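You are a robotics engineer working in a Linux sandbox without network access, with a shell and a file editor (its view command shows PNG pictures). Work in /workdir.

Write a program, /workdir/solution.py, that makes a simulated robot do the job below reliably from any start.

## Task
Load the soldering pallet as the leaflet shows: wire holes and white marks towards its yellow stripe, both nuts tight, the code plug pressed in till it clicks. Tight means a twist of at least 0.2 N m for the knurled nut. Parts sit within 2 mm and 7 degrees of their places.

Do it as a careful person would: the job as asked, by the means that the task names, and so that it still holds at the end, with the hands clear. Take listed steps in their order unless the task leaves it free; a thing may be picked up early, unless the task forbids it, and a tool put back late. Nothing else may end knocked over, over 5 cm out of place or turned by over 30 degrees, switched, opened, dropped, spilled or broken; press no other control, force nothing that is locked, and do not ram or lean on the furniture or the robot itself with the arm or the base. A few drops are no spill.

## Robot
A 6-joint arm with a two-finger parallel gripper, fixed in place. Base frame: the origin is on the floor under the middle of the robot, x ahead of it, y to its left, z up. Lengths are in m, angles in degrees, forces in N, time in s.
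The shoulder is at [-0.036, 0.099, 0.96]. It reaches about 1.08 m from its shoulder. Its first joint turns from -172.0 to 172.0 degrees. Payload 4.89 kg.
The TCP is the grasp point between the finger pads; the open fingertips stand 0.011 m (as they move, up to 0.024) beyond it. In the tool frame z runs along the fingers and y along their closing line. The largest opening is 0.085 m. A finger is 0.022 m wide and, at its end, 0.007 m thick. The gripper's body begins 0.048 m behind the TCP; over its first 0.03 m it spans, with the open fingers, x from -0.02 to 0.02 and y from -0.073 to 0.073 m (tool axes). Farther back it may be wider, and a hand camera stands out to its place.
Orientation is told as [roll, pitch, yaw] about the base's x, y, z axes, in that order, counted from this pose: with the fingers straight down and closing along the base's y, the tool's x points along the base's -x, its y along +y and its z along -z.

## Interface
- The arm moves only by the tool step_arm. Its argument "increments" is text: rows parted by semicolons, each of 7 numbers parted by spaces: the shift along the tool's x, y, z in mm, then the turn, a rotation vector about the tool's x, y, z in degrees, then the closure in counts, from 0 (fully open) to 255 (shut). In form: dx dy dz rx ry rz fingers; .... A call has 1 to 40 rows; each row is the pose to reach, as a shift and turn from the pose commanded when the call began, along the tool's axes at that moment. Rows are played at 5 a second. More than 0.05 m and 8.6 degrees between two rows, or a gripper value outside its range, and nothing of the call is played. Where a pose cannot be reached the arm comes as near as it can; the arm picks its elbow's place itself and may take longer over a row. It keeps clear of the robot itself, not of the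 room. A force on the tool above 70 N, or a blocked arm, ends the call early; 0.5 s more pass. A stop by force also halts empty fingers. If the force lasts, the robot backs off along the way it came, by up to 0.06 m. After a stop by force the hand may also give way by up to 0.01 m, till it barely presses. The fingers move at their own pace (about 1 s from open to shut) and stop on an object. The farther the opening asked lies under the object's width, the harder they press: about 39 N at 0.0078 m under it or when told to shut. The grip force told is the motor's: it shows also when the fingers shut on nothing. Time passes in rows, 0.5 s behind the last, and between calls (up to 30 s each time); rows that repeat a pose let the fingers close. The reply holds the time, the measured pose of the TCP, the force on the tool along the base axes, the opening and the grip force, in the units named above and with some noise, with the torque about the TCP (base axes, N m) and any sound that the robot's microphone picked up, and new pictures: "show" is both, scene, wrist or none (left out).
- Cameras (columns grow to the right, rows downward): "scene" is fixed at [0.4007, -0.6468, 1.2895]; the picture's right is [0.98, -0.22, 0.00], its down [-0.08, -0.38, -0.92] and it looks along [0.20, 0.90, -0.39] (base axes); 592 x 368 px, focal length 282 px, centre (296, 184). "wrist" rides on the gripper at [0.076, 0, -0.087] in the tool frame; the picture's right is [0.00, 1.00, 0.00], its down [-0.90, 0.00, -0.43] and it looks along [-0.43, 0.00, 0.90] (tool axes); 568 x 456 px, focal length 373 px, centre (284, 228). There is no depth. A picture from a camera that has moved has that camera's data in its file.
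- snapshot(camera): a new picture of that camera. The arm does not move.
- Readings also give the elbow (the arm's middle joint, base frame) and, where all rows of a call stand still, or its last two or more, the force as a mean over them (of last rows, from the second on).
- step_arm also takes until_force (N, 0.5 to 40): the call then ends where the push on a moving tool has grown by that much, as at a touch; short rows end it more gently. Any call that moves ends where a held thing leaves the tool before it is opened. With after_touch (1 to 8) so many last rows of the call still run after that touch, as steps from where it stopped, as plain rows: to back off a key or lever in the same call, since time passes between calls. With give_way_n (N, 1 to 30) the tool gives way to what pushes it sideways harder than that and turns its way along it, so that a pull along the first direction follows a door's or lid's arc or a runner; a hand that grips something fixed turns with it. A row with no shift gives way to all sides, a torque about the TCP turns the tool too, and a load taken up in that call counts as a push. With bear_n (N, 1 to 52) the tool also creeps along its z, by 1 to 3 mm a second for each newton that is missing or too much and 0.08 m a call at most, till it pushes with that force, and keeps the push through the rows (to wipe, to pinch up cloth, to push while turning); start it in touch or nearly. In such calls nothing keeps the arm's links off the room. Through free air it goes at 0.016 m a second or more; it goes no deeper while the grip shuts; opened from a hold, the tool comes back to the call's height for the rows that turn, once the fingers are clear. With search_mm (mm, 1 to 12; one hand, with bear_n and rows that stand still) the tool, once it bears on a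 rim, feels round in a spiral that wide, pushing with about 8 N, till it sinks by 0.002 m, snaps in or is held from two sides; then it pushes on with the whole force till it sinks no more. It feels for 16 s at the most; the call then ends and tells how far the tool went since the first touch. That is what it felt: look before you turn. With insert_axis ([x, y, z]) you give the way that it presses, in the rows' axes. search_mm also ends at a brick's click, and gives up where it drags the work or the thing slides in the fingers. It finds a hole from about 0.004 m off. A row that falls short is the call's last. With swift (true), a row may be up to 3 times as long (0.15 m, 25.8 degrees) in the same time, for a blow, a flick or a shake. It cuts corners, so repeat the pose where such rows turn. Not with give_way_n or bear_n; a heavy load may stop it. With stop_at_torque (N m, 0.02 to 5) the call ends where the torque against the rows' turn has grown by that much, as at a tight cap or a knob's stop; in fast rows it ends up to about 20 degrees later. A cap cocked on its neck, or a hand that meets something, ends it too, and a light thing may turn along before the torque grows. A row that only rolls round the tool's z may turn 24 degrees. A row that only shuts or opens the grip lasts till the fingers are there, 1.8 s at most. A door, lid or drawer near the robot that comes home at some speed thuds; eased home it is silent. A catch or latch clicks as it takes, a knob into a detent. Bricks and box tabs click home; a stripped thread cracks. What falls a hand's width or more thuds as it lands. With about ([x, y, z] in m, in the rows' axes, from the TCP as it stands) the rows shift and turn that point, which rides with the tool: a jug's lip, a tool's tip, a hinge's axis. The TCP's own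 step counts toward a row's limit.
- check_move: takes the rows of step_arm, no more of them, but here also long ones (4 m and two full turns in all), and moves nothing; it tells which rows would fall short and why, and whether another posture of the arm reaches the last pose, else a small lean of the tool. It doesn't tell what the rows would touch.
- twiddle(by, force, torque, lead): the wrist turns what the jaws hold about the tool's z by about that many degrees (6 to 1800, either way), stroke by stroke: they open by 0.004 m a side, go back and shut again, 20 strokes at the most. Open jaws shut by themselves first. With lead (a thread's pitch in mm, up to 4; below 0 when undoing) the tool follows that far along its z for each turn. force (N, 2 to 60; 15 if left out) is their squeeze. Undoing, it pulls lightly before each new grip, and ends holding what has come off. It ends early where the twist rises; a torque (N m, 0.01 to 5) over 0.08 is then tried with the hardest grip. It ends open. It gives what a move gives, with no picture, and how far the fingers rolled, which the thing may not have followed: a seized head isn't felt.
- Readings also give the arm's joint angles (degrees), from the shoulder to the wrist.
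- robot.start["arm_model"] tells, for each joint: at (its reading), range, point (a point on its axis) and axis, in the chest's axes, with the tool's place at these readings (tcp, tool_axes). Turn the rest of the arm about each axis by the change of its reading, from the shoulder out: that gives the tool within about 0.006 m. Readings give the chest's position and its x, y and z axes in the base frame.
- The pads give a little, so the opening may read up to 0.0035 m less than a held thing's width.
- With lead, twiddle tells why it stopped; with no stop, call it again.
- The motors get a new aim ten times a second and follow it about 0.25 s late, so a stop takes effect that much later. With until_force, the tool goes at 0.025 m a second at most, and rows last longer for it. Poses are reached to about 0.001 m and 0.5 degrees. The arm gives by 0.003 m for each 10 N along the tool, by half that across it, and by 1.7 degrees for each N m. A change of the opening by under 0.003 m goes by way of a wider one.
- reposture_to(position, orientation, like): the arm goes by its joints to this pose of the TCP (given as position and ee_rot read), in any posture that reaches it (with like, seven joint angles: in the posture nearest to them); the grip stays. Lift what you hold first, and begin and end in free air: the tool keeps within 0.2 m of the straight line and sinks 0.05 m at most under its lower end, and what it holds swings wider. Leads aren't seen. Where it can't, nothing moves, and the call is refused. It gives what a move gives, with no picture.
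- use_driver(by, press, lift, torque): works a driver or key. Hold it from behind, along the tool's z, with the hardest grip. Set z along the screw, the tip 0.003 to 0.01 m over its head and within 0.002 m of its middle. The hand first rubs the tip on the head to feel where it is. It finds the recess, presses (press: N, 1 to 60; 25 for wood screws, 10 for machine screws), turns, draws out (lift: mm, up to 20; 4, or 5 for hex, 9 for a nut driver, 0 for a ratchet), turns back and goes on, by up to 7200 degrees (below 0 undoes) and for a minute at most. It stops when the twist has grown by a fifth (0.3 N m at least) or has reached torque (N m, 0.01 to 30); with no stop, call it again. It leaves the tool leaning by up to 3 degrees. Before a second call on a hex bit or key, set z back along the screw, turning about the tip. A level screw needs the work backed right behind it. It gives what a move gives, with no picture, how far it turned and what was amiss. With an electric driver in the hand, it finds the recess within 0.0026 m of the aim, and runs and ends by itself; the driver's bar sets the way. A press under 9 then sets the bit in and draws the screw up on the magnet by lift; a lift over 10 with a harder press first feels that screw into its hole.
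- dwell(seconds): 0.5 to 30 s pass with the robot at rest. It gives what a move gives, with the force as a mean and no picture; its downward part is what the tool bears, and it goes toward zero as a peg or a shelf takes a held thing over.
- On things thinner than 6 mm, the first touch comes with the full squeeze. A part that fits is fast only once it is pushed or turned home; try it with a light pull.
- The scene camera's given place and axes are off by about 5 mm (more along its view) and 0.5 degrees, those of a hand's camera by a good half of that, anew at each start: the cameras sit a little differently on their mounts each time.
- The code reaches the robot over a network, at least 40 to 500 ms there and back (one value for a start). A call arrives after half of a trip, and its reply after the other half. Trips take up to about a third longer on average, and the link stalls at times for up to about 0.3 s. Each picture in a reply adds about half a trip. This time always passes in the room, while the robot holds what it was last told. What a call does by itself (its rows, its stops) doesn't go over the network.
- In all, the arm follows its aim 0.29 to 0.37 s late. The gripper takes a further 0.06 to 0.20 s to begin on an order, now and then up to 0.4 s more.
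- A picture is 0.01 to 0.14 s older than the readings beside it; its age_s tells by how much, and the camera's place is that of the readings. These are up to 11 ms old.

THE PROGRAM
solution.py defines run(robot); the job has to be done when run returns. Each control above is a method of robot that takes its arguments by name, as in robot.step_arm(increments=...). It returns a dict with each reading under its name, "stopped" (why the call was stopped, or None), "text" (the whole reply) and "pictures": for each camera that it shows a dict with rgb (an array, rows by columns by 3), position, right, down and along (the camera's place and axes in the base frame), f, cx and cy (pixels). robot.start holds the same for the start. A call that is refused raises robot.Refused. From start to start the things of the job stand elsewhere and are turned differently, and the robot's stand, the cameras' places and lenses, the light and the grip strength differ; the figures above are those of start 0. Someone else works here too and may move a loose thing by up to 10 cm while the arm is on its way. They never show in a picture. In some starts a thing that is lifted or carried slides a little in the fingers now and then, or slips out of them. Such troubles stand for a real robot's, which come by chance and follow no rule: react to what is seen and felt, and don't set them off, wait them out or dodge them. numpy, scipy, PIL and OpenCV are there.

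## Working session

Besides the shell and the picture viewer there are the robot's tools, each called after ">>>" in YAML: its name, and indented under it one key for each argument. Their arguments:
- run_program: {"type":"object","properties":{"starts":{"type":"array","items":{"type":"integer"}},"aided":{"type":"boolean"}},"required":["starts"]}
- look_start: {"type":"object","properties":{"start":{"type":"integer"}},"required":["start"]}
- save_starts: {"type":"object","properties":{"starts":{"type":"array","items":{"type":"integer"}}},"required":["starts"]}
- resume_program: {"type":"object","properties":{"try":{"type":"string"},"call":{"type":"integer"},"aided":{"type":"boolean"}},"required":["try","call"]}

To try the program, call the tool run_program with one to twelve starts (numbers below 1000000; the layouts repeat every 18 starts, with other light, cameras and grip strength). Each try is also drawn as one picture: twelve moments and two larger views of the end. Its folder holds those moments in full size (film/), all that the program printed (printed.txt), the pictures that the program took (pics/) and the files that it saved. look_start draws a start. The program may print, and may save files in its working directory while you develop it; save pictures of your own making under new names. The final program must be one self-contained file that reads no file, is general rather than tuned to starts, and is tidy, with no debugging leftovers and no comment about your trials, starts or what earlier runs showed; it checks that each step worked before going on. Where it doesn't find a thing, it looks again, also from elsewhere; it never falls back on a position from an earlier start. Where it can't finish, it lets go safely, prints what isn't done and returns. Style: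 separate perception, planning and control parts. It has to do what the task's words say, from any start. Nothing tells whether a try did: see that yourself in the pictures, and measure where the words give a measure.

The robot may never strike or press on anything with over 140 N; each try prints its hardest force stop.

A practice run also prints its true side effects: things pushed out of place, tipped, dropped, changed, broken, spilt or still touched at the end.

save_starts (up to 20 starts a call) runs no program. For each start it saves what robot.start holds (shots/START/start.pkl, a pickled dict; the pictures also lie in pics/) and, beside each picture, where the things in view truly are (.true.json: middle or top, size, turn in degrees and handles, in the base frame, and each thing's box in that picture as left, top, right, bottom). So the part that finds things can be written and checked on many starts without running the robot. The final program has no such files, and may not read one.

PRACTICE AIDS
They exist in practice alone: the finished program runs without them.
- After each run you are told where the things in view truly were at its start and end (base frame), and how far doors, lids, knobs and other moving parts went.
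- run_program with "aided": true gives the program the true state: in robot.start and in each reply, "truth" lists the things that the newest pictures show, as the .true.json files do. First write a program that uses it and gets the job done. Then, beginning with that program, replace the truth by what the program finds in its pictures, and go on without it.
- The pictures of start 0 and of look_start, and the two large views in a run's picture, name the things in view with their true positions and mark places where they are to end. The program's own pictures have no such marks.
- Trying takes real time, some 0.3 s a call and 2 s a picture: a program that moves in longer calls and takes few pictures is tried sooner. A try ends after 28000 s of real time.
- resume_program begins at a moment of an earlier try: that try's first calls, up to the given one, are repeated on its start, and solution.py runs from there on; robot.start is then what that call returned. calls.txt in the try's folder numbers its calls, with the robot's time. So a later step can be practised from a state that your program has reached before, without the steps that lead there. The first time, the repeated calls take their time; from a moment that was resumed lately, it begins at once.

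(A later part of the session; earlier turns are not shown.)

```bash
cd /workdir; ls; ls dev dev/src; wc -l dev/src/*; cat dev/src/00_head.py dev/src/12_things.py
```

```text
data
dev
pics
runs
shots
solution.py
start0
view
dev:
base.py
build.sh
collect.py
cstat.py
debug.py
exp1.py
ids.py
lib.py
lint.py
mock.py
montage.py
pk.py
runs.py
src
src_v1
sub.py
t_adjust.py
t_cal.py
t_chart.py
t_dbg.py
t_dbg2.py
t_dbg3.py
t_drop.py
t_ev.py
t_furn.py
t_hand.py
t_parts.py
t_plan.py
t_survey.py
tmp.py
tri.py

dev/src:
00_head.py
10_shapes.py
12_things.py
15_hand.py
20_view.py
25_fit.py
30_survey.py
35_scene.py
40_kin.py
50_grip.py
60_arm.py
70_skills.py
80_job.py
   104 dev/src/00_head.py
   220 dev/src/10_shapes.py
   113 dev/src/12_things.py
    51 dev/src/15_hand.py
   157 dev/src/20_view.py
   262 dev/src/25_fit.py
   219 dev/src/30_survey.py
   173 dev/src/35_scene.py
   194 dev/src/40_kin.py
   332 dev/src/50_grip.py
   100 dev/src/60_arm.py
   335 dev/src/70_skills.py
   283 dev/src/80_job.py
  2543 total
"""Loads the soldering pallet: terminals, relays, boards, clamp bar, nuts and code plug.

The file has five parts: geometry and the shapes of the things, perception, planning,
control, and the job that ties them together. Lengths are in metres unless a name or a
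comment says millimetres, angles are in degrees, and a pose is a 4 x 4 matrix.
"""
from contextlib import suppress
from dataclasses import dataclass, field, replace
from functools import cached_property, lru_cache, partial
from itertools import islice, product

import cv2
import numpy as np
from scipy import ndimage
from scipy.linalg import block_diag
from scipy.spatial.transform import Rotation

# ======================================================================================
# Geometry
# ======================================================================================

MM = 0.001
X, Y, Z = np.eye(3)


def unit(v):
    v = np.asarray(v, float)
    return v / np.maximum(np.linalg.norm(v, axis=-1, keepdims=True), 1e-12)


def pose(rotation=np.eye(3), position=(0.0, 0.0, 0.0)):
    """One pose, or a stack of them."""
    rotation, position = np.asarray(rotation, float), np.asarray(position, float)
    result = np.zeros(np.broadcast_shapes(rotation.shape[:-2], position.shape[:-1]) + (4, 4))
    result[..., :3, :3], result[..., :3, 3], result[..., 3, 3] = rotation, position, 1.0
    return result


def inverse(T):
    back = np.swapaxes(T[..., :3, :3], -1, -2)
    return pose(back, -(back @ T[..., :3, 3:])[..., 0])


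def apply(T, points):
    """Points (n, 3) under one pose or a stack of poses; a single point under one pose."""
    points = np.asarray(points, float)
    if points.ndim == 1:
        return T[..., :3, :3] @ points + T[..., :3, 3]
    return points @ np.swapaxes(T[..., :3, :3], -1, -2) + T[..., None, :3, 3]


def turn(axis, degrees):
    """Rotation matrix about an axis; a stack of them for several angles."""
    return Rotation.from_rotvec(np.radians(degrees)[..., None] * unit(axis)).as_matrix()


def turn_onto(a, b):
    """The smallest rotation that takes direction a to direction b."""
    axis = np.cross(a, b)
    if np.linalg.norm(axis) < 1e-9:
        axis = np.cross(a, X if abs(unit(a)[0]) < 0.9 else Y)
    return turn(axis, angle(a, b))


def shifted(T, by):
    return pose(T[..., :3, :3], T[..., :3, 3] + by)


def turned(T, rotation, about):
    return pose(rotation @ T[:3, :3], about + rotation @ (T[:3, 3] - about))


def angle(a, b):
    return np.degrees(np.arccos(np.clip(np.sum(unit(a) * unit(b), axis=-1), -1, 1)))


def turn_between(A, B):
    trace = np.sum(A[..., :3, :3] * B[..., :3, :3], axis=(-1, -2))
    return np.degrees(np.arccos(np.clip((trace - 1) / 2, -1, 1)))


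def distance(A, B):
    return np.linalg.norm(A[..., :3, 3] - B[..., :3, 3], axis=-1)


def blend(A, B, share):
    """The poses that lie so far along the straight way from A to B."""
    share = np.asarray(share, float)[..., None]
    spin = Rotation.from_matrix(B[:3, :3] @ A[:3, :3].T).as_rotvec()
    return pose(Rotation.from_rotvec(share * spin).as_matrix() @ A[:3, :3],
                A[:3, 3] + share * (B[:3, 3] - A[:3, 3]))


def nudged(T, change):
    """T shifted by change[:3] and turned about its own origin by change[3:] (radians)."""
    return pose(Rotation.from_rotvec(change[..., 3:]).as_matrix() @ T[..., :3, :3],
                T[..., :3, 3] + change[..., :3])


def looking(heading, slant):
    """The direction that leans by `slant` from straight down, towards that heading."""
    return turn(Z, float(heading)) @ turn(Y, -float(slant)) @ -Z


# ---- The things, in millimetres; each part is drawn the way it goes into the pallet -------

TABLE = 0.74    # height of the table top, in metres
STATIONS = (-72, 0, 72)
STUDS = ((-124, -5), (124, -5))
SOCKET = (122, 38)
BOX_RESTS = (Z, X, -X, Y, -Y, -Z)

PALLET = Shape("pallet", [
    block((-142, 142), (-52, 52), (8, 20), "brown"),
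    block((-142, 142), (-52, 52), (0, 8), "grey"),
    block((-95.1, 95.1), (-48.6, -41.4), coat(20), "gold"),
    disc(*SOCKET, 16, coat(20), "red"), disc(*SOCKET, 8.4, coat(20, 2), "hole"),
    *[block((x - 7.2, x + 7.2), (0.5, 3.5), coat(20), "white") for x in STATIONS],
    *[disc(x + dx, y, 6.3, (20, 31), "metal")
      for x, dx, y in product(STATIONS, (-18.5, 18.5), (-27.5, 27.5))],
    *[disc(x + side * 18.5, side * 27.5, 3, (31, 40), "pin")
      for x, side in product(STATIONS, (-1, 1))],
    *[disc(*stud, 12, (20, 32.8), "metal") for stud in STUDS],
    *[disc(*stud, 5.6, (32.8, 52), "metal") for stud in STUDS]], spacing=5)

TERMINAL = Shape("screw terminal", [
    block((-11.35, 11.35), (-6, 6), (0, 16.6), "green"),
    *[block((x - 2.5, x + 2.5), (6.5, 13.5), coat(6), "bore", FRONT) for x in (-7.6, 0, 7.6)],
    *[disc(x, 0, 5.5, coat(0), "bore", UNDER) for x in (-7.6, 0, 7.6)],
    *[block((x - 0.5, x + 0.5), (-0.5, 0.5), (16.6, 22), "pin") for x in (-7.6, 0, 7.6)]],
    spacing=2, rests=BOX_RESTS)

RELAY = Shape("relay", [
    block((-7.6, 7.6), (-9.4, 9.4), (0, 16.8), "blue"),
    block((-7.8, 7.8), (-9.7, -3.45), (8.9, 17.1), "white"),
    block((-6.85, 6.85), (-3.5, 8.6), coat(16.8), "black"),
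    *[block((x - 0.5, x + 0.5), (y - 0.5, y + 0.5), (16.8, 22), "pin")
      for x, y in ((-6, 7.1), (6, 7.1), (-6, -5.1), (6, -5.1), (0, -7.1))]],
    spacing=2, rests=BOX_RESTS)

BOARD_HOLES = ((-18.5, -27.5, 6.5, 3.3), (18.5, 27.5, 6.5, 3.3), *[
    (x, y, 5, 2.2) for x, y in ((-7.6, -21), (0, -21), (7.6, -21), (-6, 21.95), (6, 21.95),
                                (-6, 9.75), (6, 9.75), (0, 7.75))])
BOARD = Shape("board", [
    block((-23.1, 23.1), (-32.1, 32.1), (0, 1.6), "green"),
    block((-11.15, 17.2), (-31, -28.05), coat(1.6), "gold"),
    *[disc(x, y, ring, coat(1.6), "gold") for x, y, ring, _ in BOARD_HOLES],
    *[disc(x, y, hole, coat(1.6, 2), "hole") for x, y, _, hole in BOARD_HOLES],
    *[disc(x, -y, hole, coat(0), "hole", UNDER) for x, y, _, hole in BOARD_HOLES]],
    spacing=3, rests=(Z, -Z))

BAR = Shape("clamp bar", [
    block((-136, 136), (-9, 9), (2, 12), "metal"),
    *[block((x - 17, x + 17), (-8, 8), (0, 2), "red") for x in STATIONS],
    *[disc(x, 0, 7, coat(12), "hole") for x in (-124, 124)],
    *[disc(x, 0, 7, coat(-2), "hole", UNDER) for x in (-124, 124)]],
    spacing=4, rests=(Z, Y, -Y, -Z), two_way=True)

NUT = Shape("knurled nut", [
    disc(0, 0, 26, (4.8, 12.7), "gold"), disc(0, 0, 13.7, (0, 4.8), "gold"),
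    disc(0, 0, 6.7, coat(12.7), "hole"), disc(0, 0, 7.4, coat(0), "hole", UNDER)],
    spacing=2, rests=(Z, X, -Z), round_=True)

PLUG = Shape("code plug", [disc(0, 0, 14.7, (11.5, 33.3), "red"), disc(0, 0, 5.8, (0, 11.5), "shank")],
             spacing=2, rests=(Z, X, -Z), round_=True)

LEAFLET = Shape("leaflet", [
    block((-210, 210), (0, 4), (0, 328), "sheet", pose(turn(X, -36.0))),
    block((-250, 250), (-45, -1), coat(0), "table"),
    *[block(xs, (0, 70), coat(0), "table") for xs in ((-250, -211), (211, 250))]], spacing=10)

BLOCKS = (
    Shape("clamp parts block", [block((-50, 50), (-145, 145), (0, 15), "grey")], 8, two_way=True),
    Shape("flat parts block", [block((-50, 50), (-95, 95), (0, 8), "grey")], 8, two_way=True))

REST_SLOTS = (-80, 0, 80)
BOARD_REST = Shape("board rest", [
    block((-110, 110), (-38, 38), (0, 4), "rest"),
    *[block((x + dx - 3, x + dx + 3), (-38, 38), (4, 13), "rest")
      for x, dx in product(REST_SLOTS, (-12, 12))]], spacing=6, two_way=True)

FURNISHINGS = (
    *BLOCKS, BOARD_REST,
    Shape("plug carton", [block((-32, 32), (-20, 20), (0, 16), "white"),
                          block((-32, 32), (8.3, 20), coat(16), "green")], 4),
    Shape("board case", [block((-37.5, 37), (-26, 26), (0, 17), "black"),
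                         block((-30.5, 30.5), (-17.5, 17.5), coat(17), "gold"),
                         block((-21, 22), (-15, 0), coat(17, 2), "white")], 4))


@dataclass(frozen=True)
class Place:
    """Where a part goes in the pallet, and how far above that it first meets something."""
    shape: Shape
    position: tuple
    entry: float

    def on(self, pallet):
        return pallet.pose @ pose(position=np.array(self.position) * MM)

    def takes(self, T, pallet):
        """Whether a part at that pose is in this place; a nut or the plug need not be fast yet."""
        x, y, z = (inverse(self.on(pallet)) @ T)[:3, 3]
        highest = self.entry - 0.5 * MM if self.shape.round else 2 * MM
        return (np.hypot(x, y) < 2 * MM and -3 * MM < z < highest
                and self.shape.turn_between(T, self.on(pallet)) < (10 if self.shape.round else 6))


TERMINAL_PLACES = tuple(Place(TERMINAL, (x, -21, 14), 6 * MM) for x in STATIONS)
RELAY_PLACES = tuple(Place(RELAY, (x, 15, 14), 6 * MM) for x in STATIONS)
BOARD_PLACES = tuple(Place(BOARD, (x, 0, 31), 9 * MM) for x in STATIONS)
BAR_PLACE = Place(BAR, (0, -5, 32.6), 17.4 * MM)
NUT_PLACES = tuple(Place(NUT, (*stud, 44.6), 7.4 * MM) for stud in STUDS)
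PLUG_PLACE = Place(PLUG, (*SOCKET, 8.5), 11.5 * MM)
PLACES = (*TERMINAL_PLACES, *RELAY_PLACES, *BOARD_PLACES, BAR_PLACE, *NUT_PLACES, PLUG_PLACE)
```

```bash
cd /workdir; cat dev/src/60_arm.py
```

```text
# ======================================================================================
# Control
# ======================================================================================

class Setback(Exception):
    """A step didn't work out; looking again and trying again may help."""


class Arm:
    """Turns poses into rows, and keeps track of the commanded and the measured pose."""

    def __init__(self, robot):
        self.robot, self.clicks = robot, 0
        self._read(robot.start)
        self.aim = self.pose.copy()
        self.opening = self.gap

    def _read(self, reply):
        self.reply = reply
        rotation = Rotation.from_euler("xyz", reply["ee_rot"], degrees=True).as_matrix()
        self.pose = pose(rotation @ np.diag([-1.0, 1.0, -1.0]), reply["position"])
        self.gap = reply["finger_gap"]
        self.roll = reply["joint angles"][-1]
        self.clicks += any(word in str(reply.get("heard")) for word in ("click", "snap"))

    def _call(self, control, **arguments):
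        try:
            self._read(getattr(self.robot, control)(**arguments))
        except self.robot.Refused as refusal:
            raise Setback(f"the robot refused a move ({refusal})") from None

    def _rows(self, poses):
        counts = int(np.clip(round(255 * (1 - self.opening / FULL_GAP)), 0, 255))
        steps = inverse(self.aim) @ np.asarray(poses)
        numbers = np.c_[steps[:, :3, 3] / MM,
                        Rotation.from_matrix(steps[:, :3, :3]).as_rotvec(degrees=True)]
        return "; ".join(" ".join(f"{v:.3f}" for v in row) + f" {counts}" for row in numbers)

    def play(self, poses, **options):
        """Runs through the poses. False if the robot stopped or fell short."""
        poses = np.asarray(poses)
        for first in range(0, len(poses), 40):
            rows = poses[first:first + 40]
            self._call("step_arm", increments=self._rows(rows), **options)
            if (self.reply["stopped"] or "bear_n" in options or distance(self.pose, rows[-1]) > 0.005
                    or turn_between(self.pose, rows[-1]) > 2):
                self.aim = self.pose.copy()
                return False
            self.aim = rows[-1].copy()
        return True

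    def slide(self, goal, step=0.02, spin=6.0, **options):
        """Moves in a straight line, in rows of the given length and turn."""
        count = int(np.ceil(max(distance(self.aim, goal) / step, turn_between(self.aim, goal) / spin, 1)))
        return self.play(blend(self.aim, goal, np.arange(1, count + 1) / count), **options)

    def feel(self, goal, step=3 * MM, force=4.0):
        """Moves slowly in a straight line. True if something was met on the way."""
        return not self.slide(goal, step, until_force=force) and bool(self.reply["stopped"])

    def settle(self, goal, within=0.3 * MM):
        """Takes out what is left between the measured pose and the goal, in free air."""
        for _ in range(3):
            if distance(self.pose, goal) < within and turn_between(self.pose, goal) < 0.3:
                break
            self.aim = self.pose.copy()
            if not self.slide(goal, 0.01):
                break
        self.aim = self.pose.copy()

    def bear(self, force, **options):
        """Pushes straight down with that force."""
        self.play([self.aim] * 4, bear_n=force, insert_axis=list(-self.aim[2, :3]), **options)

    def weigh(self):
        """The upward force on the tool at rest."""
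        self.play([self.aim] * 3)
        return self.reply.get("mean force", self.reply["wrist_force"])[2]

    def ease_off(self):
        """Backs off upwards till the hand barely presses."""
        for _ in range(4):
            push = self.reply["wrist_force"][2]
            if push > 3:
                self.slide(shifted(self.aim, 0.33 * MM * push * Z))
            self.aim = self.pose.copy()

    def twiddle(self, **options):
        self._call("twiddle", **options)
        self.aim, self.opening = self.pose.copy(), self.gap

    def set_opening(self, opening):
        self.opening = float(np.clip(opening, 0, FULL_GAP))
        self.play([self.aim])

    def picture(self):
        self.play([self.aim], show="wrist")
        return self.reply["pictures"]["wrist"]
```

```bash
cd /workdir; cat dev/src/70_skills.py
```

```text
CRUISE = TABLE + 0.045      # the hand stays above this on its way, in case a thing has been moved
SQUEEZE = 8 * MM            # how far under a part's width the fingers are told to close
PITCH = 1.0 * MM            # of the studs' thread
THREAD_START = 6.0 * MM     # how far over its seat a nut meets the thread
SLACK = 0.7 * MM            # how far over its seat a nut waits till both are on
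TIGHT = 0.3                 # the twist that the nuts are tightened to, in N m


class Worker:
    """The robot's skills: going, looking, picking up, setting down and fitting."""

    def __init__(self, robot, scene):
        self.arm, self.scene, self.camera = Arm(robot), scene, Camera()
        self.mover = Mover(Kinematics(robot.start))
        scene_camera = pose(position=robot.start["pictures"]["scene"]["position"])
        self.fixed = [Obstacle(scene_camera, np.full(3, 0.05))]
        self.planner = Planner(self.mover, self.fixed)
        self.held = self.plan = None    # the part in the fingers, in the tool frame, and its plan

    # ---- Going and looking

    def obstacles(self):
        floor = floor_at(CRUISE if self.scene.leaflets else TABLE + 0.3)
        return obstacles_of(self.scene.things) + self.fixed + [floor]

    def route(self, goal):
        load = apply(self.held.pose, self.held.shape.edges.points[::4]) if self.held else None
        gap = max(self.arm.gap, self.arm.opening)
        return self.mover.route(self.arm.aim, goal, gap, self.obstacles(), load)

    def travel(self, goal):
        for _ in range(3):
            rows = self.route(goal)
            if rows is None:
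                break
            if self.arm.play(rows):
                return
            if self.arm.reply["stopped"]:
                self.check_grip()
                raise Setback("the arm was stopped on its way")
        raise Setback("there is no free way for the arm")

    def rise(self):
        """Takes the open hand up, clear of the things."""
        self.arm.slide(shifted(self.arm.aim, RISES[-1] * way_out(self.arm.aim)), 0.012)

    def view(self):
        return View(self.arm.picture(), self.arm.pose, self.arm.gap, self.camera)

    def look(self, target, directions, reach, above=8.0, costs=0.0):
        """A view of the target along the cheapest of the directions that can be had; or None."""
        self.arm.opening = FULL_GAP
        tools = np.array([self.mover.viewpoints(target, way, reach, above) for way in directions])
        costs = (np.reshape(costs, (-1, 1)) + 0.3 * self.mover.effort(self.arm.aim, tools)
                 + angle(tools[..., :3, 2], -Z)).ravel()
        tools, obstacles = tools.reshape(-1, 4, 4), self.obstacles()

        def blocked(some):
            return np.where(self.mover.room(tools[some], FULL_GAP, obstacles) > 4 * MM, 0, np.inf)

        for _, i in islice(ranked(costs, blocked), 12):
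            if self.route(tools[i]) is not None:
                self.travel(tools[i])
                return self.view()
        return None

    def look_around(self, thing, count, views=(), slant=33):
        """The given views of a thing and so many more, from directions far apart."""
        reach = 0.27 if thing.shape.radius > 0.1 else 0.185
        angles = np.array(list(product(np.arange(0, 360, 20), (slant, slant - 18, slant + 12))))
        directions = np.array([looking(*pair) for pair in angles])
        points = apply(thing.pose, thing.shape.bulk.corners)
        screens = near(self.scene.without(thing), thing.centre, reach)
        hidden = np.array([np.mean(np.any([other.hides(points, thing.centre - reach * way)
                                           for other in screens], axis=0)) for way in directions])
        views = list(views)
        for _ in range(count):
            apart = np.min([np.full(len(directions), 55.0)]
                           + [angle(directions, thing.centre - view.eye) for view in views], axis=0)
            costs = 150 * hidden - 3 * apart + 2 * np.abs(angles[:, 1] - slant)
            view = self.look(thing.centre, directions, reach, costs=costs)
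            views += [view] if view else []
        if not views:
            raise Setback(f"the {thing.shape.name} can't be looked at")
        return views

    def follow_pallet(self, views):
        """Corrects the pallet's pose, which small pushes may have changed."""
        scene = self.scene
        screens = scene.screens(scene.pallet) + ([self.carried()] if self.held else [])
        fit = refine(PALLET, scene.pallet.pose, views, NUDGED, screens)
        if fit.edges < 0.35:
            raise Setback("the pallet is no longer where it was")
        if len(views) > 1 or distance(fit.pose, scene.pallet.pose) > 0.6 * MM:
            scene.move_pallet(fit.pose)

    # ---- Holding

    def carried(self):
        """The held part, at its place in the room."""
        return replace(self.held, pose=self.arm.pose @ self.held.pose)

    def holding(self):
        return self.arm.gap > self.plan.width - SQUEEZE / 2

    def check_grip(self):
        if self.held and not self.holding():
            raise Setback(f"the {self.held.shape.name} has slipped out of the fingers")

    def check_hold(self):
        """Looks how the part sits in the fingers. Gives the view."""
        view = self.view()
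        self.check_grip()
        fit = find_in_hand(self.held, view)
        if fit.edges > 0.5:
            self.held.pose = fit.pose
        return view

    def tool_for(self, part_pose, rise=0.0):
        return shifted(part_pose, rise * Z) @ inverse(self.held.pose)

    def reach_down(self, tool, part):
        """Lowers the open fingers round a part, ready to stop at a touch."""
        arm, out = self.arm, way_out(tool)
        arm.settle(shifted(tool, RISES[-1] * out), within=MM)
        if arm.feel(shifted(tool, 2 * MM * out), 4 * MM) and distance(arm.pose, tool) > 3 * MM:
            raise Setback(f"the fingers met something on the way to the {part.shape.name}")
        arm.settle(tool, within=0.35 * MM)

    def grasp(self, part, plan):
        """Closes the fingers on the part that they are round."""
        arm = self.arm
        if plan.skims:
            arm.set_opening(plan.width + 2 * PLAYS[-1])
            arm.feel(shifted(arm.aim, -5 * MM * way_out(arm.aim)), 1.2 * MM, 2.5)
        arm.set_opening(plan.width - SQUEEZE)
        if not -SQUEEZE / 2 < arm.gap - plan.width < 1.5 * MM:
            arm.set_opening(plan.width + 2 * plan.play)
            raise Setback(f"the fingers didn't close on the {part.shape.name} as they should")
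        planned, measured = inverse(plan.grip), inverse(arm.pose) @ plan.start
        self.held = Thing(part.shape, shifted(planned, (measured - planned)[:3, 3] * [1, 0, 1]))
        self.plan = plan
        self.scene.loose.remove(part)

    def lift(self):
        """Lifts the held part clear of the things. One that is stuck is let go."""
        arm, name = self.arm, self.held.shape.name
        start, out = arm.aim, way_out(arm.aim)
        if arm.feel(shifted(start, 0.02 * out), force=7):
            self.check_grip()
            self.let_go(self.plan.play)
            raise Setback(f"the {name} didn't come free")
        arm.slide(shifted(start, RISES[-1] * out), 0.012)
        self.check_grip()

    def pick_up(self, part, plan):
        tool = plan.start @ plan.grip
        self.arm.opening = plan.width + 2 * plan.play
        try:
            self.travel(shifted(tool, RISES[-1] * way_out(tool)))
            if not still_there(part, [self.view()], self.scene.screens(part), 2.5 * MM):
                raise Setback(f"the {part.shape.name} is no longer where it was")
            self.reach_down(tool, part)
            self.grasp(part, plan)
            self.lift()
        except Setback:
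            self.planner.failures.append(tool)
            raise

    def let_go(self, play):
        """Opens the fingers, and notes the part as lying there. Gives the part."""
        part, self.held = self.carried(), None
        self.scene.loose.append(part)
        self.arm.set_opening(self.plan.width + 2 * play)
        return part

    def set_down(self, end, play):
        """Lowers the held part onto a surface and lets go. Gives the part."""
        arm = self.arm
        self.travel(self.tool_for(end, RISES[-1]))
        self.check_hold()
        touched = (arm.feel(self.tool_for(end, 8 * MM))
                   or arm.feel(self.tool_for(end, -8 * MM), 1.2 * MM, 2.5))
        self.check_grip()
        if not touched:
            raise Setback("there was nothing to set the part down on")
        arm.slide(shifted(arm.aim, 0.4 * MM * Z))
        part = self.let_go(play)
        part.pose = toppled(part)
        if drag_out(arm.aim).any():
            arm.feel(shifted(arm.aim, drag_out(arm.aim) + MM * Z), force=8)
        self.rise()
        return part

    # ---- Fitting

    def bring_to(self, place):
        """Carries the held part to just over its place. Gives its pose when seated."""
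        arm, scene = self.arm, self.scene
        twin = inverse(self.plan.pallet) @ self.plan.end
        high = max(place.entry + 0.02, CRUISE + 0.02 - self.plan.end[2, 3])
        self.travel(self.tool_for(scene.pallet.pose @ twin, high))
        self.follow_pallet([self.check_hold()])
        seat = scene.pallet.pose @ twin
        if place.shape is NUT and angle(self.held.pose[:3, 2], -Z) > 3:
            raise Setback("the nut has turned in the fingers")
        if arm.feel(self.tool_for(seat, place.entry + 5 * MM), 4 * MM):
            self.check_grip()
            raise Setback(f"something is in the way of the {place.shape.name}")
        self.check_hold()
        arm.settle(self.tool_for(seat, place.entry + 3 * MM))
        return seat

    def height_over(self, seat):
        """How far the held part is above that pose."""
        return self.carried().pose[2, 3] - seat[2, 3]

    def touch_down(self, seat, force=4.0):
        """Lowers the held part till it meets something. Gives its height over the seat."""
        depth = self.height_over(seat) + 3 * MM
        self.arm.feel(shifted(self.arm.aim, -depth * Z), 1.2 * MM, force)
        self.check_grip()
        return self.height_over(seat)

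    def lower_into(self, place, seat):
        """Lowers the held part, feeling for the opening. True if it went in."""
        enough = max(2 * MM, self.touch_down(seat) - 0.6 * place.entry)
        for _ in range(2):
            if self.height_over(seat) > enough:
                self.arm.bear(10, search_mm=4)
                self.arm.ease_off()
                self.check_grip()
        return self.height_over(seat) < enough + 0.8 * MM

    def start_nut(self, place, seat):
        """Turns the held nut onto its stud. True if it then withstands a light pull."""
        arm, hanging = self.arm, self.arm.weigh()
        self.touch_down(seat, force=3.0)
        angles = np.arange(8.0, min(170 - arm.roll, 321), 8)
        arm.play([turned(arm.aim, turn(-Z, by), self.carried().centre) for by in angles], bear_n=3)
        self.check_grip()
        arm.slide(shifted(arm.aim, 3 * MM * Z))
        if arm.weigh() > hanging - 1.5:
            return False
        arm.slide(shifted(arm.aim, -2 * MM * Z))
        arm.aim = arm.pose.copy()
        height = THREAD_START - PITCH * angles[-1] / 360
        self.held.pose = inverse(arm.pose) @ shifted(self.carried().pose, (height - self.height_over(seat)) * Z)
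        return True

    def press_in(self, place, seat):
        """Presses the held plug into its socket till it clicks. True if it is in the socket."""
        arm, clicks = self.arm, self.arm.clicks
        if self.touch_down(seat) > place.entry - 2 * MM:
            arm.bear(8, search_mm=3)
        for force in (8, 12, 16, 20):
            if arm.clicks == clicks and self.height_over(seat) > -3 * MM:
                arm.bear(force)
        arm.ease_off()
        self.check_grip()
        self.held.fast = arm.clicks > clicks
        return self.held.fast or self.height_over(seat) < place.entry - 3 * MM

    def fit(self, place):
        """Puts the held part into its place and lets go. Gives the part."""
        insert = {NUT: self.start_nut, PLUG: self.press_in}.get(place.shape, self.lower_into)
        for _ in range(2):
            seat = self.bring_to(place)
            if insert(place, seat):
                part = self.let_go(self.plan.end_play)
                if place.shape is NUT:
                    self.run_down(part, seat)
                self.rise()
                return part
            self.lift()
        raise Setback(f"the {place.shape.name} doesn't go in")

    # ---- Making fast

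    def reach_nut(self, nut):
        """Puts the open fingers round a nut that is on its stud."""
        plan = self.planner.around_nut(nut, self.scene.without(nut))
        if not plan:
            raise Setback("the fingers can't get at the nut")
        tool, before = plan.start @ plan.grip, self.scene.pallet.pose
        self.arm.opening = plan.width + 2 * plan.play
        self.travel(shifted(tool, RISES[-1] * Z))
        self.follow_pallet([self.view()])
        self.reach_down(self.scene.pallet.pose @ inverse(before) @ tool, nut)

    def run_down(self, nut, seat):
        """Turns the nut between the fingers down its stud, but leaves it loose.

        Tightened alone, it would lever the bar's other end up off its stud."""
        turns = np.clip((nut.pose[2, 3] - seat[2, 3] - SLACK) / PITCH, 0.1, 5)
        self.arm.twiddle(by=360 * turns, force=20, lead=PITCH / MM)
        if "nothing" in str(self.arm.reply["stopped"]):
            self.arm.set_opening(0.04)
            raise Setback("the nut has come off its stud")
        nut.pose = shifted(nut.pose, -PITCH * self.arm.reply["fingers rolled"] / 360 * Z)

    def tighten(self, nut):
        """Turns a nut till it is tight. Gives how far the fingers rolled."""
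        arm, rolled = self.arm, 0.0
        self.reach_nut(nut)
        for _ in range(4):
            arm.twiddle(by=720, force=30, torque=TIGHT, lead=PITCH / MM)
            rolled += arm.reply["fingers rolled"]
            if arm.reply["stopped"]:
                break
        tight = "torque asked for" in str(arm.reply["stopped"])
        arm.set_opening(0.04)
        self.rise()
        if not tight:
            raise Setback("the nut doesn't get tight")
        return rolled

    def press_home(self, plug, seat):
        """Presses on the plug's top with shut fingers. True if it clicks or is all the way in."""
        arm, clicks = self.arm, self.arm.clicks
        top = apply(seat, PLUG.high[2] * Z)
        tools = pose(turn(Z, np.arange(0.0, 360, 30)) @ turn(X, 180.0), top + fingertip(0) * Z)
        tool = tools[np.argmin(self.mover.effort(arm.aim, tools))]
        arm.opening = 0.0
        self.travel(shifted(tool, (plug.pose[2, 3] - seat[2, 3] + 0.02) * Z))
        if arm.feel(shifted(tool, -3 * MM * Z), 1.5 * MM):
            for force in (10, 20, 30):
                if arm.clicks == clicks:
                    arm.bear(force)
        home = arm.clicks > clicks or abs(arm.pose[2, 3] - tool[2, 3]) < MM
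        arm.ease_off()
        self.rise()
        return home
```

```bash
cd /workdir; cat dev/src/80_job.py
```

```text
# ======================================================================================
# The job
# ======================================================================================

# The pallet is inspected after each stage, before the next one covers it.
STAGES = (TERMINAL_PLACES + RELAY_PLACES, BOARD_PLACES, (BAR_PLACE,), NUT_PLACES, (PLUG_PLACE,))
PALLET_VIEWS = ((0, 5), (90, 35), (0, 45), (-90, 35), (180, 15))    # headings and slants


class Job:
    """Goes through the leaflet's steps, and starts a step anew when it goes wrong."""

    def __init__(self, robot):
        self.scene = Scene()
        self.worker = Worker(robot, self.scene)
        self.sweeps = 0
        self.focus = None           # where the hand last worked
        self.uninspected = set()    # places that were worked at after their last inspection

    # ---- Looking the table over

    def find_pallet(self):
        """Looks from high up till the pallet is seen. Gives the view that shows it."""
        worker, scene = self.worker, self.scene
        for x, y in ((0.6, 0.33), (0.6, 0.5), (0.6, 0.1), (0.5, 0.3), (0.6, -0.15), (0.7, 0.35)):
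            view = worker.look(np.array([x, y, TABLE]), [unit([0.35, 0, -1])], 0.52)
            if not view:
                continue
            if not scene.pallet:
                worker.camera.balance(view.rgb)
            fit = find_standing(PALLET, Chart([view], (x - 0.35, y - 0.5), (x + 0.45, y + 0.55)))
            if fit and fit.score > 0.9:
                scene.pallet = scene.pallet or Thing(PALLET, fit.pose)
                scene.move_pallet(fit.pose)
                return view
        raise Setback("the pallet wasn't found")

    def view_pallet(self, angles):
        target, views = self.scene.pallet.pose[:3, 3] + 0.02 * Z, []
        for heading, slant in angles:
            ways = [looking(heading + aside, slant) for aside in (0, 15, -15)]
            views.append(self.worker.look(target, ways, 0.24, costs=[0, 60, 60]))
        if not any(views):
            raise Setback("the pallet can't be looked at")
        return [view for view in views if view]

    def measure_pallet(self, views):
        """Fits the pallet to views from all sides; that also shows how the camera is mounted."""
        scene, views = self.scene, views + self.view_pallet(PALLET_VIEWS)
        seed = climb(PALLET, scene.pallet.pose[None], views, 3 * MM, 5, freedom=LEVEL)[0][0]
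        scene.move_pallet(refine(PALLET, seed, views, STANDING, scene.screens(scene.pallet),
                                 reaches=(12, 8, 5, 3, 2), calibrate=True).pose)

    def sweep(self, offsets, middle):
        """Views of the table around a point; each sweep looks from other directions."""
        aside, views = (0.0, 0.4, -0.4)[self.sweeps % 3], []
        self.sweeps += 1
        for offset in offsets:
            target = np.r_[middle[:2] + offset, TABLE]
            ahead = 0.1 if target[0] < self.scene.pallet.pose[0, 3] else 0.33
            ways = unit([[ahead, aside, -1], [ahead + 0.25, aside / 2, -1]])
            views.append(self.worker.look(target, ways, 0.36, above=10, costs=[0, 60]))
        return [view for view in views if view]

    def sweep_table(self):
        rows = np.linspace(0.27, -0.37, 5) if self.sweeps else np.linspace(0.22, -0.32, 4)
        offsets = [(-0.13, y) for y in rows] + [(0.05, y) for y in rows[::-1]]
        return self.sweep(offsets, self.scene.pallet.pose[:3, 3])

    def sweep_around(self, point):
        return self.sweep([(-0.05, 0.07), (-0.05, -0.07), (0.05, -0.07), (0.05, 0.07)], point)

    def begin(self):
        """Finds the pallet, the leaflets behind it, and the things on the table."""
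        arm, scene = self.worker.arm, self.scene
        arm.slide(shifted(arm.aim, max(TABLE + 0.36 - arm.aim[2, 3], 0) * Z), 0.04)
        overview = self.find_pallet()
        self.focus = middle = scene.pallet.pose[:3, 3]
        scene.leaflets = [find_leaflet([overview], middle)]
        views = self.sweep_table()
        self.measure_pallet(views + [overview])
        scene.leaflets = [find_leaflet(views + [overview], middle - y * Y) for y in (0, 0.5)]
        scene.take_stock(views)
        if any(scene.missing(shape) for shape in SIGNS):
            scene.take_stock(views + self.sweep_table(), anywhere=True)

    def examine(self, part):
        """Measures a part from close by."""
        worker, scene = self.worker, self.scene
        self.focus = part.centre
        views = worker.look_around(part, 3)
        fit, lead = identify(part, views, scene.screens(part))
        for _ in range(3):
            if not fit or lead > 0.1:
                break
            part.pose = fit.pose
            views = worker.look_around(part, 1, views, slant=45)
            fit, lead = identify(part, views, scene.screens(part))
        if not fit:
            scene.discard(part)
            raise Setback(f"the {part.shape.name} is not where it was thought to be")
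        part.pose, part.merit = fit.pose, fit.merit

    def inspect(self, places):
        """Looks at the pallet from three sides. Parts that don't sit right count as loose again."""
        scene, views = self.scene, self.view_pallet(PALLET_VIEWS[1:4])
        self.worker.follow_pallet(views)
        for place in places:
            part = scene.loaded[place]
            fit = seen_in_place(place, scene.pallet, views, scene.screens(part))
            scene.unload(place)
            if fit:
                part.pose = fit.pose
                scene.load(place, part)
            self.uninspected.discard(place)

    # ---- Loading

    def next_part(self, place):
        """A loose part for the place: one that lies there already, else the least covered."""
        scene = self.scene
        for part in scene.parts(place.shape):
            if self.worker.planner.failures_at(part) >= 3:
                scene.discard(part)
        for _ in range(3):
            if scene.parts(place.shape):
                there = scene.lying_in(place)
                return min(scene.parts(place.shape), key=lambda part: (
                    part not in there, len(scene.lying_on(part)), -part.merit))
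            scene.take_stock(self.sweep_table(), anywhere=True)
            scene.decoys.clear()
        raise Setback(f"no {place.shape.name} was found")

    def plan_aside(self, part):
        others = self.scene.without(part)
        return self.worker.planner.aside(part, others, self.scene.table.free_surfaces(others))

    def move_aside(self, part, plan):
        if not plan:
            raise Setback(f"the fingers can't get at the {part.shape.name}")
        self.worker.pick_up(part, plan)
        part = self.worker.set_down(plan.end, plan.end_play)
        self.focus = part.centre
        return part

    def load(self, place):
        """Brings a part into its place, setting it down between if it lies awkwardly."""
        worker, scene = self.worker, self.scene
        part = self.next_part(place)
        for moves in range(6):
            self.examine(part)
            for some in scene.open_places(part.shape):
                if some.takes(part.pose, scene.pallet):
                    return scene.load(some, part)
            in_the_way = [other for other in scene.lying_on(part) + scene.lying_in(place)
                          if other is not part]
            if in_the_way:
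                self.examine(in_the_way[0])
                self.move_aside(in_the_way[0], self.plan_aside(in_the_way[0]))
                continue
            plan = worker.planner.direct(part, place, scene.pallet, scene.without(part))
            detour = self.plan_aside(part) if not plan or plan.cost > 3 else None
            if not plan or detour and detour.cost + 1 + moves < plan.cost:
                part = self.move_aside(part, detour)
                continue
            worker.pick_up(part, plan)
            self.focus = place.on(scene.pallet)[:3, 3]
            self.uninspected.add(place)
            part = worker.fit(place)
            if part.fast or seen_in_place(place, scene.pallet, [worker.view()], scene.screens(part)):
                return scene.load(place, part)
        raise Setback(f"the {place.shape.name} can't be brought into its place")

    def tighten_nuts(self):
        """Tightens the nuts by turns, so that the bar stays level, till one no longer gives."""
        worker, scene = self.worker, self.scene
        self.uninspected.update(NUT_PLACES)
        for place in NUT_PLACES:
            if scene.height_over(place) > 2.5 * MM:
                worker.reach_nut(scene.loaded[place])
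                worker.run_down(scene.loaded[place], place.on(scene.pallet))
                worker.rise()
        for count, place in enumerate(NUT_PLACES[::-1] * 3):
            nut = scene.loaded[place]
            self.focus = nut.centre
            rolled = worker.tighten(nut)
            nut.pose = place.on(scene.pallet)
            if count > 1 and rolled < 90:
                for done in NUT_PLACES:
                    scene.loaded[done].fast = True
                return
        raise Setback("the nuts keep giving")

    def press_plug(self):
        """Presses a plug home that stands in its socket and has not clicked yet."""
        plug = self.scene.loaded[PLUG_PLACE]
        self.uninspected.add(PLUG_PLACE)
        self.focus = plug.centre
        plug.fast = self.worker.press_home(plug, PLUG_PLACE.on(self.scene.pallet))
        if not plug.fast:
            raise Setback("the plug doesn't click")

    # ---- Going on after a setback

    def free_hand(self):
        """Takes the hand up, and sets down what it holds."""
        worker, scene = self.worker, self.scene
        if worker.held and not worker.holding():
            self.focus, worker.held = worker.arm.pose[:3, 3], None
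        if not worker.held:
            return worker.rise()
        worker.lift()
        part, grip, plan = worker.carried(), inverse(worker.held.pose), worker.plan
        up = min(part.shape.rests, key=lambda up: angle(up, -grip[:3, 2]))
        berth = worker.planner.berth(part, grip, plan.width, up, scene.things,
                                     scene.table.free_surfaces(scene.things))
        self.focus = worker.set_down(*(berth or (plan.start, plan.play))).centre

    def recover(self):
        """Frees the hand, and looks what has changed."""
        scene = self.scene
        self.free_hand()
        if scene.table:
            views = self.view_pallet(PALLET_VIEWS[:1])
            if not still_there(scene.pallet, views, scene.screens(scene.pallet), 2 * MM):
                self.measure_pallet([self.find_pallet()])
            scene.take_stock(self.sweep_around(self.focus), anywhere=True)
            self.uninspected.update(scene.exposed_near(self.focus))

    def next_step(self):
        """The first step that is still to be done, or None."""
        loaded = self.scene.loaded
        if not self.scene.table:
            return self.begin
        for places in STAGES:
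            for place in places:
                if place not in loaded:
                    return partial(self.load, place)
            if self.uninspected.intersection(places):
                return partial(self.inspect, self.uninspected.intersection(places))
            if any(place.shape.round and not loaded[place].fast for place in places):
                return self.tighten_nuts if places is NUT_PLACES else self.press_plug
        return None

    def work(self):
        """Takes step after step, till the job is done or too many have gone wrong in a row."""
        setbacks = 0
        for _ in range(90):
            try:
                if setbacks:
                    self.recover()
                step = self.next_step()
                if not step:
                    return
                step()
                setbacks = 0
            except Setback as setback:
                print(f"Setback: {setback}.")
                setbacks += 1
                if setbacks > 6:
                    return

    def left_to_do(self):
        loaded = self.scene.loaded
        left = [f"a {place.shape.name} is not in its place" for place in PLACES if place not in loaded]
        left += ["a nut is not tight" if part.shape is NUT else "the plug has not clicked"
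                 for part in loaded.values() if part.shape.round and not part.fast]
        return left

    def run(self):
        try:
            self.work()
        finally:
            for _ in range(2):
                with suppress(Setback):
                    self.free_hand()
                    break
            left = self.left_to_do()
            print(f"Not done: {'; '.join(left)}." if left else "The pallet is loaded.")


def run(robot):
    Job(robot).run()
```

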